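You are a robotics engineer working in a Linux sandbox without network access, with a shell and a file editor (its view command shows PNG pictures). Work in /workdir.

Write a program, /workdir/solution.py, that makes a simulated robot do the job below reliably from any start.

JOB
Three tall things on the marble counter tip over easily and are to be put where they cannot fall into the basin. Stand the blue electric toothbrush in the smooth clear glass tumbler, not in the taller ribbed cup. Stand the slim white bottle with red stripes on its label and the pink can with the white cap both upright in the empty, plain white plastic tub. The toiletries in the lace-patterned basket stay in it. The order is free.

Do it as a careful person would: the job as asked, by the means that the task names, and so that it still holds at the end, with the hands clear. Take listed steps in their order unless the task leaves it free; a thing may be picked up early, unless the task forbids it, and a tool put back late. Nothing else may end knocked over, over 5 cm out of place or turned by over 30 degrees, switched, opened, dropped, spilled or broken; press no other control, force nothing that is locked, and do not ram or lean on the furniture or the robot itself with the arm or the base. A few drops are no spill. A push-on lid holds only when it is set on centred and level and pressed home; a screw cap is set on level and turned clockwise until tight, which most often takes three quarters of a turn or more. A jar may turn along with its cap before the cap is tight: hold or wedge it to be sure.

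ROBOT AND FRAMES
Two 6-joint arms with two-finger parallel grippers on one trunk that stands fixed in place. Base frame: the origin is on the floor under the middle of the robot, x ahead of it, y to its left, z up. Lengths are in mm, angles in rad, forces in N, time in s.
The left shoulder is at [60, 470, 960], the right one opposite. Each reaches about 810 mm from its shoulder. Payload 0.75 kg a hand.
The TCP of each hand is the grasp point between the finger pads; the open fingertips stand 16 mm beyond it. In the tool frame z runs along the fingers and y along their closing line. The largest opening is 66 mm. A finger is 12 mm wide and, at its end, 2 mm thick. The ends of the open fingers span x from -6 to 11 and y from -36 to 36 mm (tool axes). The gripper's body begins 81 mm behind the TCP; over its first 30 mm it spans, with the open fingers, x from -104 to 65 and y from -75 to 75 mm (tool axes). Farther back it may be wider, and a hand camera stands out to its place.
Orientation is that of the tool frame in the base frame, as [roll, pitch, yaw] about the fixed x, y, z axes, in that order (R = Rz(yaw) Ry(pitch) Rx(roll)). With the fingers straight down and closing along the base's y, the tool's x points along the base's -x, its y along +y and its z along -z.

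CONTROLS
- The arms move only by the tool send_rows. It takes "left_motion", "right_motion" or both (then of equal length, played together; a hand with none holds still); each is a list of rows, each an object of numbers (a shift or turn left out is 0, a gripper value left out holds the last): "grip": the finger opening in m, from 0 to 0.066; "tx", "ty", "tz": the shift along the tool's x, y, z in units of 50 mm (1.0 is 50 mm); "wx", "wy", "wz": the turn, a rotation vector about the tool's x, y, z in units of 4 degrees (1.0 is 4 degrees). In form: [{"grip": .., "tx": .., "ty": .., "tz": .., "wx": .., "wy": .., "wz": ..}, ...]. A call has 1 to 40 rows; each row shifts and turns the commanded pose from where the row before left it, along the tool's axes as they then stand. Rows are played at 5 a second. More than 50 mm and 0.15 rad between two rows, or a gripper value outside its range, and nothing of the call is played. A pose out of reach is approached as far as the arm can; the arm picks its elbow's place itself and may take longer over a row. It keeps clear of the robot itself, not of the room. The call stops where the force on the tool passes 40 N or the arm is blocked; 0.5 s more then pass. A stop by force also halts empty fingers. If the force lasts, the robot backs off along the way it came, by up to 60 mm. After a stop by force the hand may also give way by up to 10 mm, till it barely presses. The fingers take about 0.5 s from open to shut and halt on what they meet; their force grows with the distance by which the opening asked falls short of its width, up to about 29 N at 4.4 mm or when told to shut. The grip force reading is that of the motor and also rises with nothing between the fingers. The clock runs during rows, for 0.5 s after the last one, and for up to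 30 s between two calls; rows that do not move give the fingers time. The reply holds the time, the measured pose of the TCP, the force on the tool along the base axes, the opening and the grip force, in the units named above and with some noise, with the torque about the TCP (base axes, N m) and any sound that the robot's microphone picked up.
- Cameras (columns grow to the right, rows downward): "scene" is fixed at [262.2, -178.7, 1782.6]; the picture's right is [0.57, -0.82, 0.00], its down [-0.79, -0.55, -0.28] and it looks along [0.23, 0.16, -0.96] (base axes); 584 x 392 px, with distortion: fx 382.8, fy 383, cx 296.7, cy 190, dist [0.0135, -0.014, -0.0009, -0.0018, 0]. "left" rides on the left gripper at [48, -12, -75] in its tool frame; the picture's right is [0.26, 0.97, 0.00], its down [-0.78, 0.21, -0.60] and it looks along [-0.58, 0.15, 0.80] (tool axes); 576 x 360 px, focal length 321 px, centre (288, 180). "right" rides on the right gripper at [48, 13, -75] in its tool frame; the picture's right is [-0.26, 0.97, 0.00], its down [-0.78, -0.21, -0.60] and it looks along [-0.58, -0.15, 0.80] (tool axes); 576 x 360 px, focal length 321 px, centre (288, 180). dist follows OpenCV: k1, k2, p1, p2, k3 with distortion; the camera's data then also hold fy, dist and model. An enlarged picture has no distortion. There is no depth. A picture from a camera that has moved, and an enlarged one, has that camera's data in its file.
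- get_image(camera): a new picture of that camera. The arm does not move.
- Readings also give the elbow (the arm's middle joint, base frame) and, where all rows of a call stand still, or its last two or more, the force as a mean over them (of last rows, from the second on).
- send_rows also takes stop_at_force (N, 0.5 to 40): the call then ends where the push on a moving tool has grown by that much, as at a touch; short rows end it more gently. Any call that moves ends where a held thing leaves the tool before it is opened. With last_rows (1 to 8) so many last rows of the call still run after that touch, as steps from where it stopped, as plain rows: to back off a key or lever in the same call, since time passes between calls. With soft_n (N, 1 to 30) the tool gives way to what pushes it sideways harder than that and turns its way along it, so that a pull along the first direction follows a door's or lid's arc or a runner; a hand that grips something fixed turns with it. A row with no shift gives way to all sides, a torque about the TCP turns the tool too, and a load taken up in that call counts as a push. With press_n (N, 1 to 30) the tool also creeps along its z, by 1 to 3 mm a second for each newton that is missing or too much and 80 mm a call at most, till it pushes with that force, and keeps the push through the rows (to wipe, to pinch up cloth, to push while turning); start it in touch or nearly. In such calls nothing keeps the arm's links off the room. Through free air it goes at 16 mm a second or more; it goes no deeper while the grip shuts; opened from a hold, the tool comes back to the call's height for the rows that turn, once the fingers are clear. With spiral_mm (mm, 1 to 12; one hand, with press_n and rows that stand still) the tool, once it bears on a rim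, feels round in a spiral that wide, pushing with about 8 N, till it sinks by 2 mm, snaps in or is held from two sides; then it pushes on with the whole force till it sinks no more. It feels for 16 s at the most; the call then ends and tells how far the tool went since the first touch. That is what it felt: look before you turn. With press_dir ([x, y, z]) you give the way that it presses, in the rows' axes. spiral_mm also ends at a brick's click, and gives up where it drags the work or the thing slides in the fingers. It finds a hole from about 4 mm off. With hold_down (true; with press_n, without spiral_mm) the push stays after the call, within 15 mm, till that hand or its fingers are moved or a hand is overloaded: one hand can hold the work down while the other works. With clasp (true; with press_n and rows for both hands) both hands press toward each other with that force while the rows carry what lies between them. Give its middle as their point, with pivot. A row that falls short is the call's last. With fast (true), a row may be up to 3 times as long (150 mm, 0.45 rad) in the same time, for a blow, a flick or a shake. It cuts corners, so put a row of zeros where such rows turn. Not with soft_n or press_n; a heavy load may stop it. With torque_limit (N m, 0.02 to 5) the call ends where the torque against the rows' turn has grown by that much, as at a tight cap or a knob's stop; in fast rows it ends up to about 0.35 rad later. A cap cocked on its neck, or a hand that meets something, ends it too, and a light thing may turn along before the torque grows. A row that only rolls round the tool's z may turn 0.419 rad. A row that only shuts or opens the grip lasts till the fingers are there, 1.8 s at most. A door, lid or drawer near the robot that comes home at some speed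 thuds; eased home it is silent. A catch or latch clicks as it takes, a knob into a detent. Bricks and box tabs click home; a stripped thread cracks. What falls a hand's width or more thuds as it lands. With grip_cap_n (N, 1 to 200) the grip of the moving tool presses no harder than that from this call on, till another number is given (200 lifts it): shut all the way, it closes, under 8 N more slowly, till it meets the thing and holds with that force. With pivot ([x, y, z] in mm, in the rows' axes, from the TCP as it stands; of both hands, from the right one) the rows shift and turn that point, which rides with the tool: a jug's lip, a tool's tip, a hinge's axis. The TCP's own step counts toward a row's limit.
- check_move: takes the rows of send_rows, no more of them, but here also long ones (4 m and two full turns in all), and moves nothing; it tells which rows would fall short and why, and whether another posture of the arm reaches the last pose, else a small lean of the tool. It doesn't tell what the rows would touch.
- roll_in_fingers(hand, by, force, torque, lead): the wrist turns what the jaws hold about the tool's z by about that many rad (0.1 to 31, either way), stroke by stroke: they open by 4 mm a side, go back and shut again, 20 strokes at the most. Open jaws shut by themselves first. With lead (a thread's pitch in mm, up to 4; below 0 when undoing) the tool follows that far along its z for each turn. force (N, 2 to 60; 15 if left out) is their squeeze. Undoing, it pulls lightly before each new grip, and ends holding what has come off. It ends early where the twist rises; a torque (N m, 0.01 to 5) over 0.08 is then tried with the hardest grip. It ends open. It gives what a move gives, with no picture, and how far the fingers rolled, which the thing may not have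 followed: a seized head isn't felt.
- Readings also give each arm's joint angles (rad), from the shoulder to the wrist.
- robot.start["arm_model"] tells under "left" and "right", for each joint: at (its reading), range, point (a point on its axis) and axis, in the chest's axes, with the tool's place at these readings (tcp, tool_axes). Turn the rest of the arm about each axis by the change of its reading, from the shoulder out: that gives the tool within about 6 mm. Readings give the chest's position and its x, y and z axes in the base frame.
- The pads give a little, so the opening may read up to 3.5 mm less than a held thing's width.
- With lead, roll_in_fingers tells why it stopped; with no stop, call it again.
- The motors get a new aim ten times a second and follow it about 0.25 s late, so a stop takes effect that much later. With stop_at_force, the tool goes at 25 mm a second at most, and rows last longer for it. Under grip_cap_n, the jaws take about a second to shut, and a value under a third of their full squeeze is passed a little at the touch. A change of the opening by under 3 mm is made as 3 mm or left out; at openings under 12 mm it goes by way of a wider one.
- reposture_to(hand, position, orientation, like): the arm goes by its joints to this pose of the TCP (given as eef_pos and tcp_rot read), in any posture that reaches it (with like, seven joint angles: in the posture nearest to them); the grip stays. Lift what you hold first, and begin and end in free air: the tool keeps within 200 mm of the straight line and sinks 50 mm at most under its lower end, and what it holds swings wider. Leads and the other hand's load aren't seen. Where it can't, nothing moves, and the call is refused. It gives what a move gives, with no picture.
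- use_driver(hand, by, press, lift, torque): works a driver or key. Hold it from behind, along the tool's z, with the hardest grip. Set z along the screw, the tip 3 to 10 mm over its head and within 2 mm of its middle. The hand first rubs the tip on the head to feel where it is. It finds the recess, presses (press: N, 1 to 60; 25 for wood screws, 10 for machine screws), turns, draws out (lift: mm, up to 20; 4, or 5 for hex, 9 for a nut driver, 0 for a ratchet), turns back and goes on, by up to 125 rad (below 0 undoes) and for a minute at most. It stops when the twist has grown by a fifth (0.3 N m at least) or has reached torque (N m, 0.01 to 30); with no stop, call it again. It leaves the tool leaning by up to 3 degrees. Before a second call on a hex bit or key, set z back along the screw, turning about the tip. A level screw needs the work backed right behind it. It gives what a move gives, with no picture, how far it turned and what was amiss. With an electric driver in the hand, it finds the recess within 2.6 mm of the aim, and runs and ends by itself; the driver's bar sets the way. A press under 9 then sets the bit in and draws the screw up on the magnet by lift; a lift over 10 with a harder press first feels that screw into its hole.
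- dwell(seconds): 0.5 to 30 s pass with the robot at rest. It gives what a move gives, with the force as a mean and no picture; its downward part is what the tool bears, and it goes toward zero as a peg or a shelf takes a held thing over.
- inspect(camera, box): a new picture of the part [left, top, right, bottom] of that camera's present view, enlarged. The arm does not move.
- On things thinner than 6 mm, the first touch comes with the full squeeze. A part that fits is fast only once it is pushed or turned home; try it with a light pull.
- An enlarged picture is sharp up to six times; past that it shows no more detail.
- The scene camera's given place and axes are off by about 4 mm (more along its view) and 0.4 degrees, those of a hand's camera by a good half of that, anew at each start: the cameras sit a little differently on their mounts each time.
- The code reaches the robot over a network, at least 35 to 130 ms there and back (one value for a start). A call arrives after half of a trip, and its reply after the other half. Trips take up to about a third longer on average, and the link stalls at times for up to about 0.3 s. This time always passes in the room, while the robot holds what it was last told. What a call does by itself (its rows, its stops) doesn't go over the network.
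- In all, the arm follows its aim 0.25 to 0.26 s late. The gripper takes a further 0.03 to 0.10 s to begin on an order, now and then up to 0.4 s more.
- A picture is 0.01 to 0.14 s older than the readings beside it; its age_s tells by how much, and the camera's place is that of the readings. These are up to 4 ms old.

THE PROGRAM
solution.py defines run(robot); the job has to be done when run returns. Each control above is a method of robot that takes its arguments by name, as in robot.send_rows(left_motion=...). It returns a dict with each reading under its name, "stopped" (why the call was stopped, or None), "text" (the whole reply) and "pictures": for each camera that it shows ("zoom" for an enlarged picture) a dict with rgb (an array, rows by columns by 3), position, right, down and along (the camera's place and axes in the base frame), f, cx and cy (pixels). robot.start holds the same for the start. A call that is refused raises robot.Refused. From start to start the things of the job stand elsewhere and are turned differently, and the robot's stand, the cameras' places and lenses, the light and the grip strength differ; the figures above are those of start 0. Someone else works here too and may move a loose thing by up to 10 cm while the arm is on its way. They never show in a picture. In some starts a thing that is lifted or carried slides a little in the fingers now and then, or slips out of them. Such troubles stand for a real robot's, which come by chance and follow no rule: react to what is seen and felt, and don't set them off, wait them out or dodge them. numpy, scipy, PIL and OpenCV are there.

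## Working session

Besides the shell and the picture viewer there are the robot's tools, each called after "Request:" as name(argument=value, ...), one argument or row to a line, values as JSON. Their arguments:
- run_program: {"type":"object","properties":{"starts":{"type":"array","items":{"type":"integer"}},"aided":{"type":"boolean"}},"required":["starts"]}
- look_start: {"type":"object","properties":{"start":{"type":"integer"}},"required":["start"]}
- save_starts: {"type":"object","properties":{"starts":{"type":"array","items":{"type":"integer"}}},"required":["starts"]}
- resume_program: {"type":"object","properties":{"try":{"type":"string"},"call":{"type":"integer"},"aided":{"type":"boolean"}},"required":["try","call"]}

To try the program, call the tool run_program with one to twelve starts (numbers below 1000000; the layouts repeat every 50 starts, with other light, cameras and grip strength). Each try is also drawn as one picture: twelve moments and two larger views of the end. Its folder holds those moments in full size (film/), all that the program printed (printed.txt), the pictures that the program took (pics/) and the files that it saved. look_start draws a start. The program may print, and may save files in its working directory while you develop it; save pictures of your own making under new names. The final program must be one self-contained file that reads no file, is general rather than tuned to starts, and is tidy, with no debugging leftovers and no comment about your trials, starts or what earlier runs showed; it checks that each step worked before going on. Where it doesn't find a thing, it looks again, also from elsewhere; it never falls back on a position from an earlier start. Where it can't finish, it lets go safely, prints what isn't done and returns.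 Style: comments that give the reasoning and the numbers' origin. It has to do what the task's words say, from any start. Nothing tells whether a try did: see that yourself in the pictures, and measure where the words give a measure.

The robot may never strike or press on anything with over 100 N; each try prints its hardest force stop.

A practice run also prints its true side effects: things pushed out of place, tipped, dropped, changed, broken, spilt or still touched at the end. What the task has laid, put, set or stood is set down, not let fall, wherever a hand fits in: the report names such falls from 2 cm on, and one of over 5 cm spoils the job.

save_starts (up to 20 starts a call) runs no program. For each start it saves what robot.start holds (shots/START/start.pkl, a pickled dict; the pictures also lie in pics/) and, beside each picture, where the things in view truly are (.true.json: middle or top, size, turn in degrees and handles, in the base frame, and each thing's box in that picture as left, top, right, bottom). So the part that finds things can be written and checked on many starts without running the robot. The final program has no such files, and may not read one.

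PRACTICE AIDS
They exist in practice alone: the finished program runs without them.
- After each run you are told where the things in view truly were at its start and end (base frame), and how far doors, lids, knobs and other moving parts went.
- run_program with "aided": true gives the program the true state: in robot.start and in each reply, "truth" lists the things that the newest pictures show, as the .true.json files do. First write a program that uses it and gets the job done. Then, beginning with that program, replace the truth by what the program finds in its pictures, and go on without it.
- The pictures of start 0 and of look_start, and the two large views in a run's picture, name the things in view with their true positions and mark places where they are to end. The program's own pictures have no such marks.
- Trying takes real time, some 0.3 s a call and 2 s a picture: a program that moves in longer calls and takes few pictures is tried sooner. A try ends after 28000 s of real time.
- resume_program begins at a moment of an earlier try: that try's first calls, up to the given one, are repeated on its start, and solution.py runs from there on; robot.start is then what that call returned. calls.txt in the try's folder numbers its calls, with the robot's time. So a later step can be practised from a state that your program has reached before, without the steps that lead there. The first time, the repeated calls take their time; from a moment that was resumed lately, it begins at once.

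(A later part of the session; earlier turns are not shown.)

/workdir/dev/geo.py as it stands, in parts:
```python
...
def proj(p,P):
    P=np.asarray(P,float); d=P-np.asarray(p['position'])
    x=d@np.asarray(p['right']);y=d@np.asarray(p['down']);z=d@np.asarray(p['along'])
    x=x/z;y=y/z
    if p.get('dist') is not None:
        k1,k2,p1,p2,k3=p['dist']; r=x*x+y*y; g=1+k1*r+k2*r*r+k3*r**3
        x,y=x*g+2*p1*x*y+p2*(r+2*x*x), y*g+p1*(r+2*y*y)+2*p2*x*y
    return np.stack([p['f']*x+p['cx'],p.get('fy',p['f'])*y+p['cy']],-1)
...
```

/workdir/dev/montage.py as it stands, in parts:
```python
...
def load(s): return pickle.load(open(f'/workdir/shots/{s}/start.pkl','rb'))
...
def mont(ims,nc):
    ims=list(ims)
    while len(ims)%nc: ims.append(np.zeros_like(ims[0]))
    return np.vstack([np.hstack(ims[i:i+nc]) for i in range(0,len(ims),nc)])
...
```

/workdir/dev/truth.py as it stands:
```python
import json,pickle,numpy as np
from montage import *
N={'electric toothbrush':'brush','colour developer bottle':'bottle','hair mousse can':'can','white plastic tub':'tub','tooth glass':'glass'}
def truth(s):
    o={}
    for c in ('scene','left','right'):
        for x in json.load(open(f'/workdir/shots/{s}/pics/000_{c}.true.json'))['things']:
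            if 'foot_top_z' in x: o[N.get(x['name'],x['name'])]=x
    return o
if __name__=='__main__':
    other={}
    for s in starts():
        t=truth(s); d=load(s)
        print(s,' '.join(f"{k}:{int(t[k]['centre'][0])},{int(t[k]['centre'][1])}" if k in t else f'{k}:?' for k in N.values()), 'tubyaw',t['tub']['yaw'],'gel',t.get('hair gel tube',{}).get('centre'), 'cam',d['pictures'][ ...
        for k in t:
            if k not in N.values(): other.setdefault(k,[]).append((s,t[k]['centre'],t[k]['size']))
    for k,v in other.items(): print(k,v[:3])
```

Request:
run_program(
  starts=[22],
  aided=true,
)

```text
start 22: the program ran to its end; ended at 23 s after 21 calls; force stops 0; side effects: none; picture: runs/004_start22/film.png
truly, at the start (base frame, mm): electric toothbrush middle [382.0, -191.0, 1002.0], turned -46.0 degrees; tooth glass top [535.0, -258.0, 907.0], turned 28.0 degrees; colour developer bottle middle [533.0, 55.0, 966.0], turned -128.0 degrees; hair mousse can middle [638.0, -145.0, 985.0], turned -118.0 degrees; electric toothbrush head middle [373.0, -200.0, 1103.0], turned to 0.0 degrees (shut 0.0, open 360.0); electric toothbrush button middle [368.0, -205.0, 985.0], slid to -0.0 (shut 0.0, open 4.0); tooth glass middle [535.0, -258.0, 941.0], turned 28.0 degrees; white plastic tub middle [508.0, -64.0, 934.0], turned -94.0 degrees
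truly, at the end (base frame, mm): electric toothbrush middle [382.0, -191.0, 1002.0], turned -46.0 degrees; colour developer bottle middle [533.0, 55.0, 966.0], turned -128.0 degrees; hair mousse can middle [638.0, -145.0, 985.0], turned -118.0 degrees; electric toothbrush head middle [373.0, -200.0, 1103.0], turned to 0.0 degrees (shut 0.0, open 360.0); tooth glass middle [535.0, -258.0, 941.0], turned 28.0 degrees; electric toothbrush button middle [368.0, -205.0, 985.0], slid to -0.0 (shut 0.0, open 4.0); white plastic tub middle [508.0, -64.0, 934.0], turned -94.0 degrees; ribbed rinse cup middle [794.0, -238.0, 958.0], turned 180.0 degrees; hair gel tube middle [712.0, 14.0, 1015.0], turned -135.0 degrees; herb tonic bottle middle [757.0, -15.0, 979.0], turned -110.0 degrees; hair wax tin middle [804.0, -155.0, 923.0], turned -120.0 degrees; body foam can middle [763.0, 50.0, 1003.0], turned -110.0 degrees; deodorant stick middle [714.0, 93.0, 985.0], turned -110.0 degrees; lamp lead middle [792.0, 100.0, 1381.0]
truly, parts that move: electric toothbrush head turns from 0 (shut) to 360 (open) degrees: 0 at the start, 0 to 0 on the way, 0 at the end; electric toothbrush button slides from 0 (shut) to 4 (open) mm: -0 at the start, -0 to -0 on the way, -0 at the end; basin hot tap turns from 0 (shut) to 180 (open) degrees: 0 at the start, 0 to 0 on the way, 0 at the end; basin plug rod slides from 0 (shut) to 20 (open) mm: -0 at the start, -0 to -0 on the way, -0 at the end
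None [ 1.4  1.6 -2.4] [0.658, -0.265, 0.0, 1.492, -0.152, 1.616, 0.449]
None [-0.5  0.6  1.8] [0.548, 0.37, 0.0, 0.656, -0.372, 1.422, 0.471]
None [ 1.9 -0.5 -3. ] [0.545, 0.374, 0.0, 0.665, -0.375, 1.417, 1.339]
None [ 2.1 -0.4 -3.2] [0.546, 0.374, 0.0, 0.667, -0.377, 1.415, -0.307]
None [ 2.2 -0.2 -1.9] [0.546, 0.374, 0.0, 0.663, -0.379, 1.414, -1.269]
None [-1.7 -1.3  1.3] [0.45, 0.545, 0.0, 0.272, -0.101, 1.684, -1.204]
None [  4.7   2.3 -14.5] [0.628, 0.138, 0.0, 1.285, -0.874, 0.871, 0.056]
None [  4.2   2.  -14.4] [0.63, 0.138, 0.0, 1.285, -0.878, 0.874, 0.058]
```

```bash
cd /workdir/dev; python3 - <<'E'
from geo import *
log=pickle.load(open('../runs/004_start22/log.pkl','rb'))
ims=[]
for r,z in log:
    p=list(z['pictures'].values())[0]
    im=np.zeros((392,584,3),np.uint8);x=p['rgb'][:,:,::-1];im[:x.shape[0],:x.shape[1]]=(255*(x/255.)**(0.5 if r else 0.9));ims.append(im)
    if r: print(r['right_eef_pos'],r['right_tcp_rot'])
cv2.imwrite('o.png',mont(ims[:12],3))
print(log[9][0]['text'])
E
```

```text
[559.5, -249.4, 1231.8] [3.127, 0.778, 3.133]
[561.9, -250.5, 1227.0] [2.499, 0.468, 2.112]
[562.1, -250.4, 1226.8] [-2.538, 0.522, -2.199]
[562.2, -250.2, 1228.1] [-2.368, -0.117, -1.45]
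[558.3, -251.3, 1231.3] [-2.511, 0.147, -1.485]
[564.7, -247.7, 1215.5] [-2.063, 0.599, -1.925]
[564.7, -247.7, 1215.5] [-2.063, 0.599, -1.925]
[564.2, -248.0, 1215.6] [-2.061, 0.598, -1.928]
t: 18.7
left_eef_pos: [278.2, 75.0, 1094.9]
left_tcp_rot: [3.131, -0.007, 3.136]
left_wrist_force: [-0.5, 1.9, -0.8]
left_ft_torque: [-0.07, -0.04, -0.01]
left_grip_width: 66.0
left_finger_force: 0.0
left_joint angles: [1.065, 0.37, 0.0, 0.942, 0.002, 1.843, 1.059]
left_elbow: [139.1, 326.0, 1217.9]
right_eef_pos: [558.3, -251.3, 1231.3]
right_tcp_rot: [-2.511, 0.147, -1.485]
right_wrist_force: [-9.2, -2.8, -6.5]
right_ft_torque: [0.03, -0.37, -0.02]
right_grip_width: 66.0
right_finger_force: 0.1
right_joint angles: [0.45, 0.545, 0.0, 0.272, -0.101, 1.684, -1.204]
right_elbow: [246.2, -380.1, 1186.0]
right hand out of reach, approached as far as the arm can: row 5 (row 5: the arm is stretched; short by 2.0 mm and 0.07 rad)
right joints allow a turn about the tool's z of: [4.189, -1.745]
chest position: [-0.1, 0.0, 959.8]
chest axes: [[1.0, 0.0, 0.0], [0.0, 1.0, 0.0], [0.0, 0.0, 1.0]]
```

View /workdir/dev/o.png

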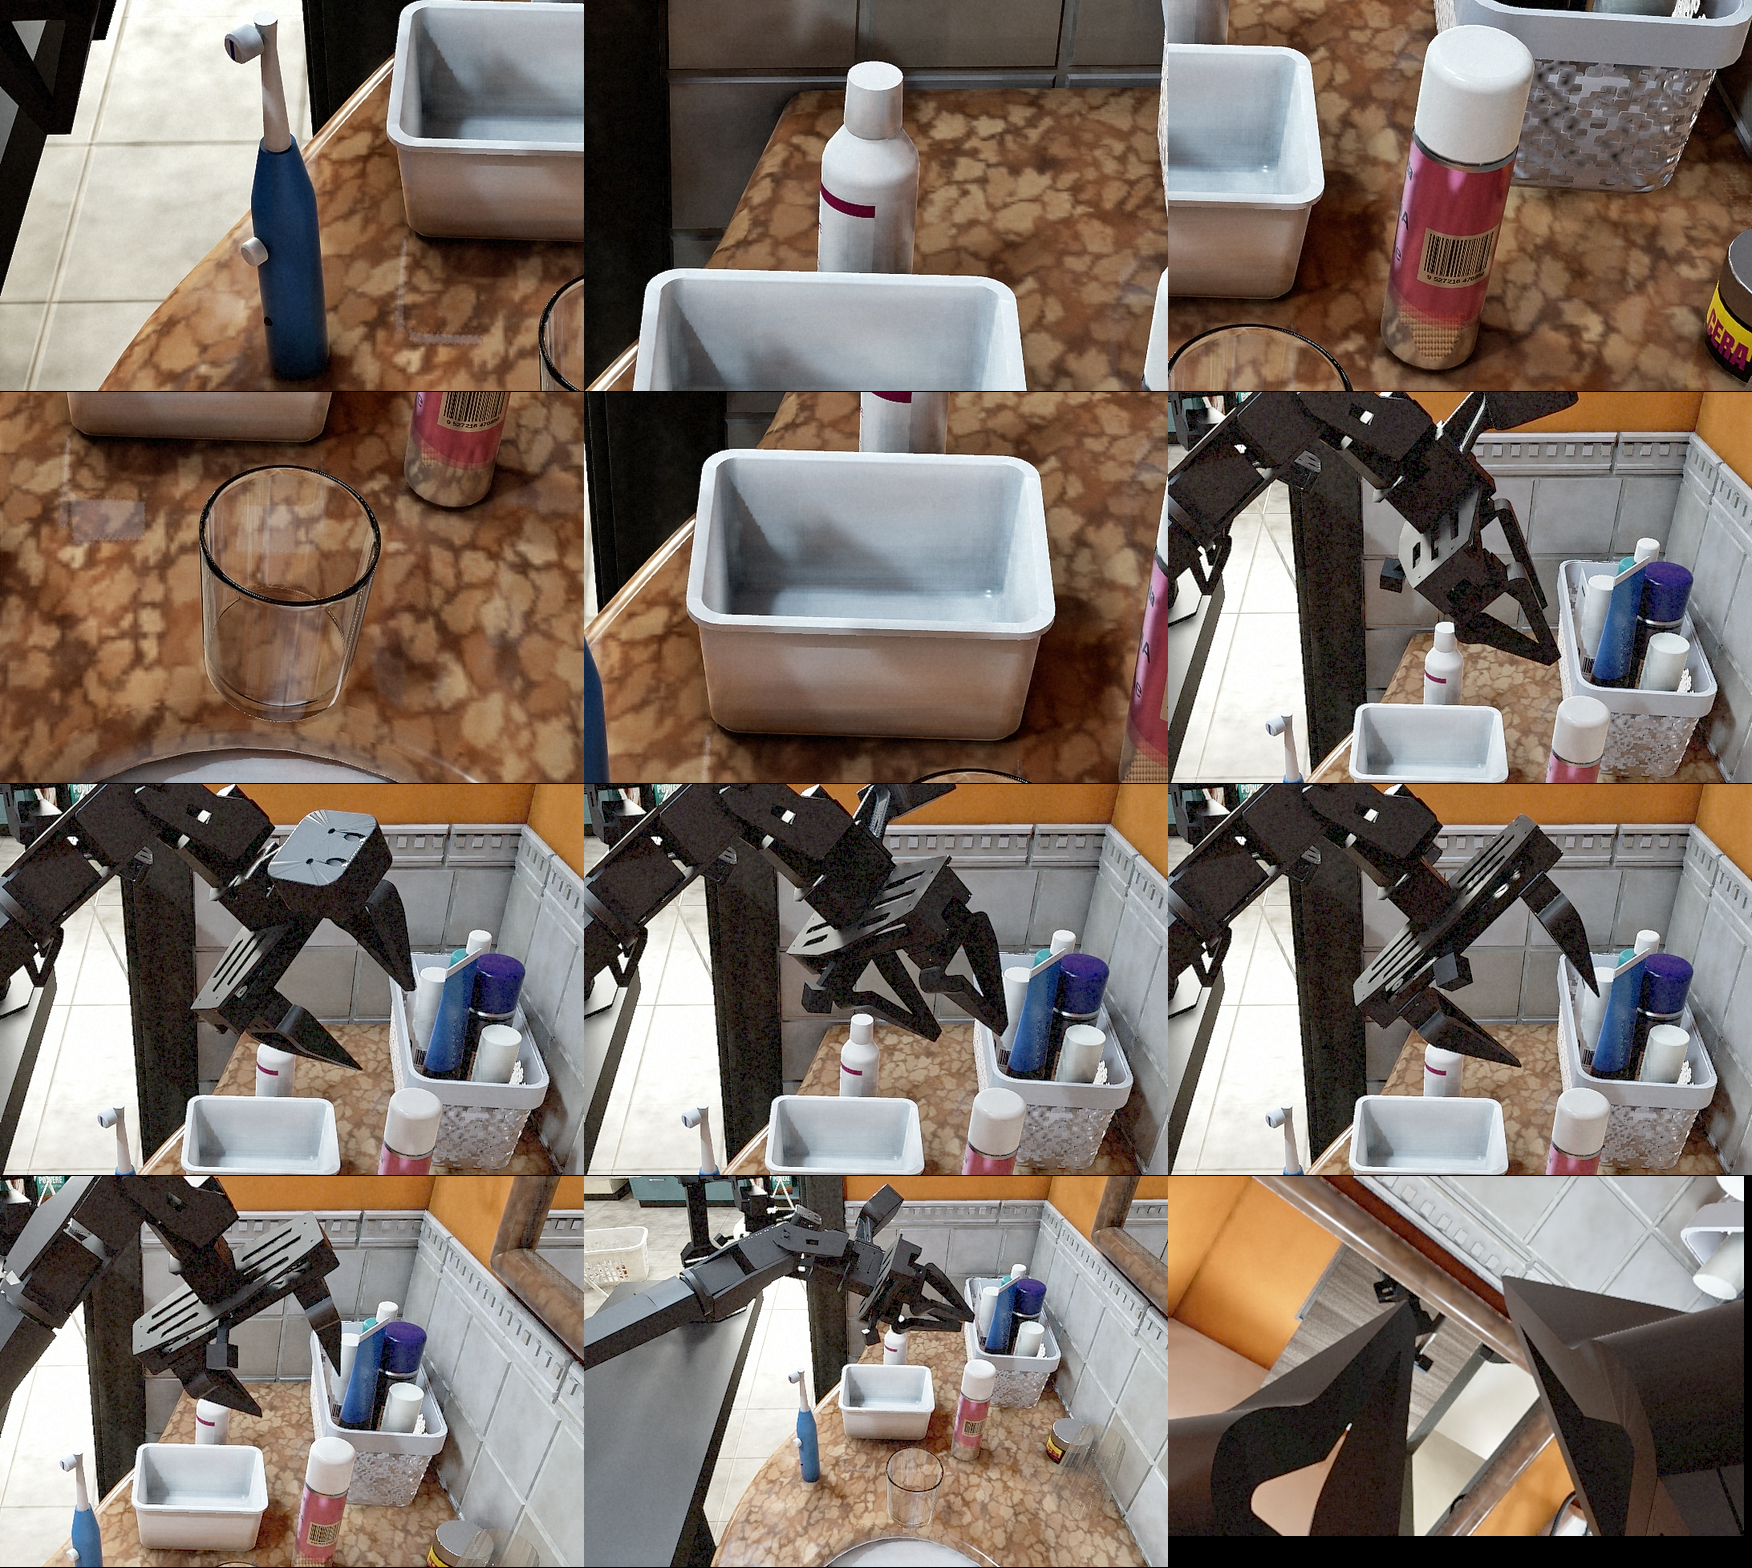

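```bash
cd /workdir/dev; python3 - <<'E'
from geo import *
from scipy.spatial.transform import Rotation as Rot
log=pickle.load(open('../runs/004_start22/log.pkl','rb'))
def plane(p,o,a,b,ar,br,s,g=0.6,step=20):
    A,B=np.meshgrid(np.arange(ar[0],ar[1],1/s),np.arange(br[1],br[0],-1/s))
    uv=proj(p,o+A[...,None]*a+B[...,None]*b).astype(np.float32)
    im=cv2.remap(p['rgb'],uv[...,0],uv[...,1],cv2.INTER_CUBIC)[:,:,::-1]
    im=(255*(im/255.)**g).astype(np.uint8).copy()
    for v in range(-400,401,step):
        x=int((v-ar[0])*s);y=int((br[1]-v)*s)
        o2=im.copy()
        cv2.line(o2,(x,0),(x,2000),(0,255,0));cv2.line(o2,(0,y),(2000,y),(0,255,0))
        im=cv2.addWeighted(im,0.6,o2,0.4,0)
        cv2.putText(im,str(v),(x,10),0,0.35,(0,255,255));cv2.putText(im,str(v),(0,y),0,0.35,(0,255,255))
    return im
ims=[]
for i,c in enumerate([(382,-191),(533,55),(638,-145),(535,-258)]):
    p=log[i][1]['pictures']['zoom'];o=np.array([*c,895.]);d=o-p['position'];a=np.array([d[1],-d[0],0]);a/=np.linalg.norm(a)
    print(np.degrees(np.arctan2(-d[2]-100,np.hypot(*d[:2]))))
    ims.append(plane(p,o,a,np.array([0,0,1.]),(-55,55),(-30,230),3.6,0.8,10))
row=np.hstack(ims)
ims=[]
for i,ax in [(5,0),(8,1)]:
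    r,z=log[i];p=z['pictures']['zoom'];R=Rot.from_euler('xyz',r['right_tcp_rot']).as_matrix();o=np.array(r['right_eef_pos'])
    d=o-p['position'];print(R.T@d/np.linalg.norm(d))
    ims.append(plane(p,o,R[:,2],-R[:,ax],(-280,40),(-120,140),2.4,0.5))
r2=np.hstack(ims); W=max(row.shape[1],r2.shape[1])
cv2.imwrite('o.png',np.vstack([np.pad(x,((0,0),(0,W-x.shape[1]),(0,0))) for x in (row,r2)]))
E
```

```text
44.91191026705752
33.865111998951896
41.10091554588819
48.75794389244283
[0.21458407 0.83202486 0.5115548 ]
[-0.85631305  0.06915032  0.51180679]
```

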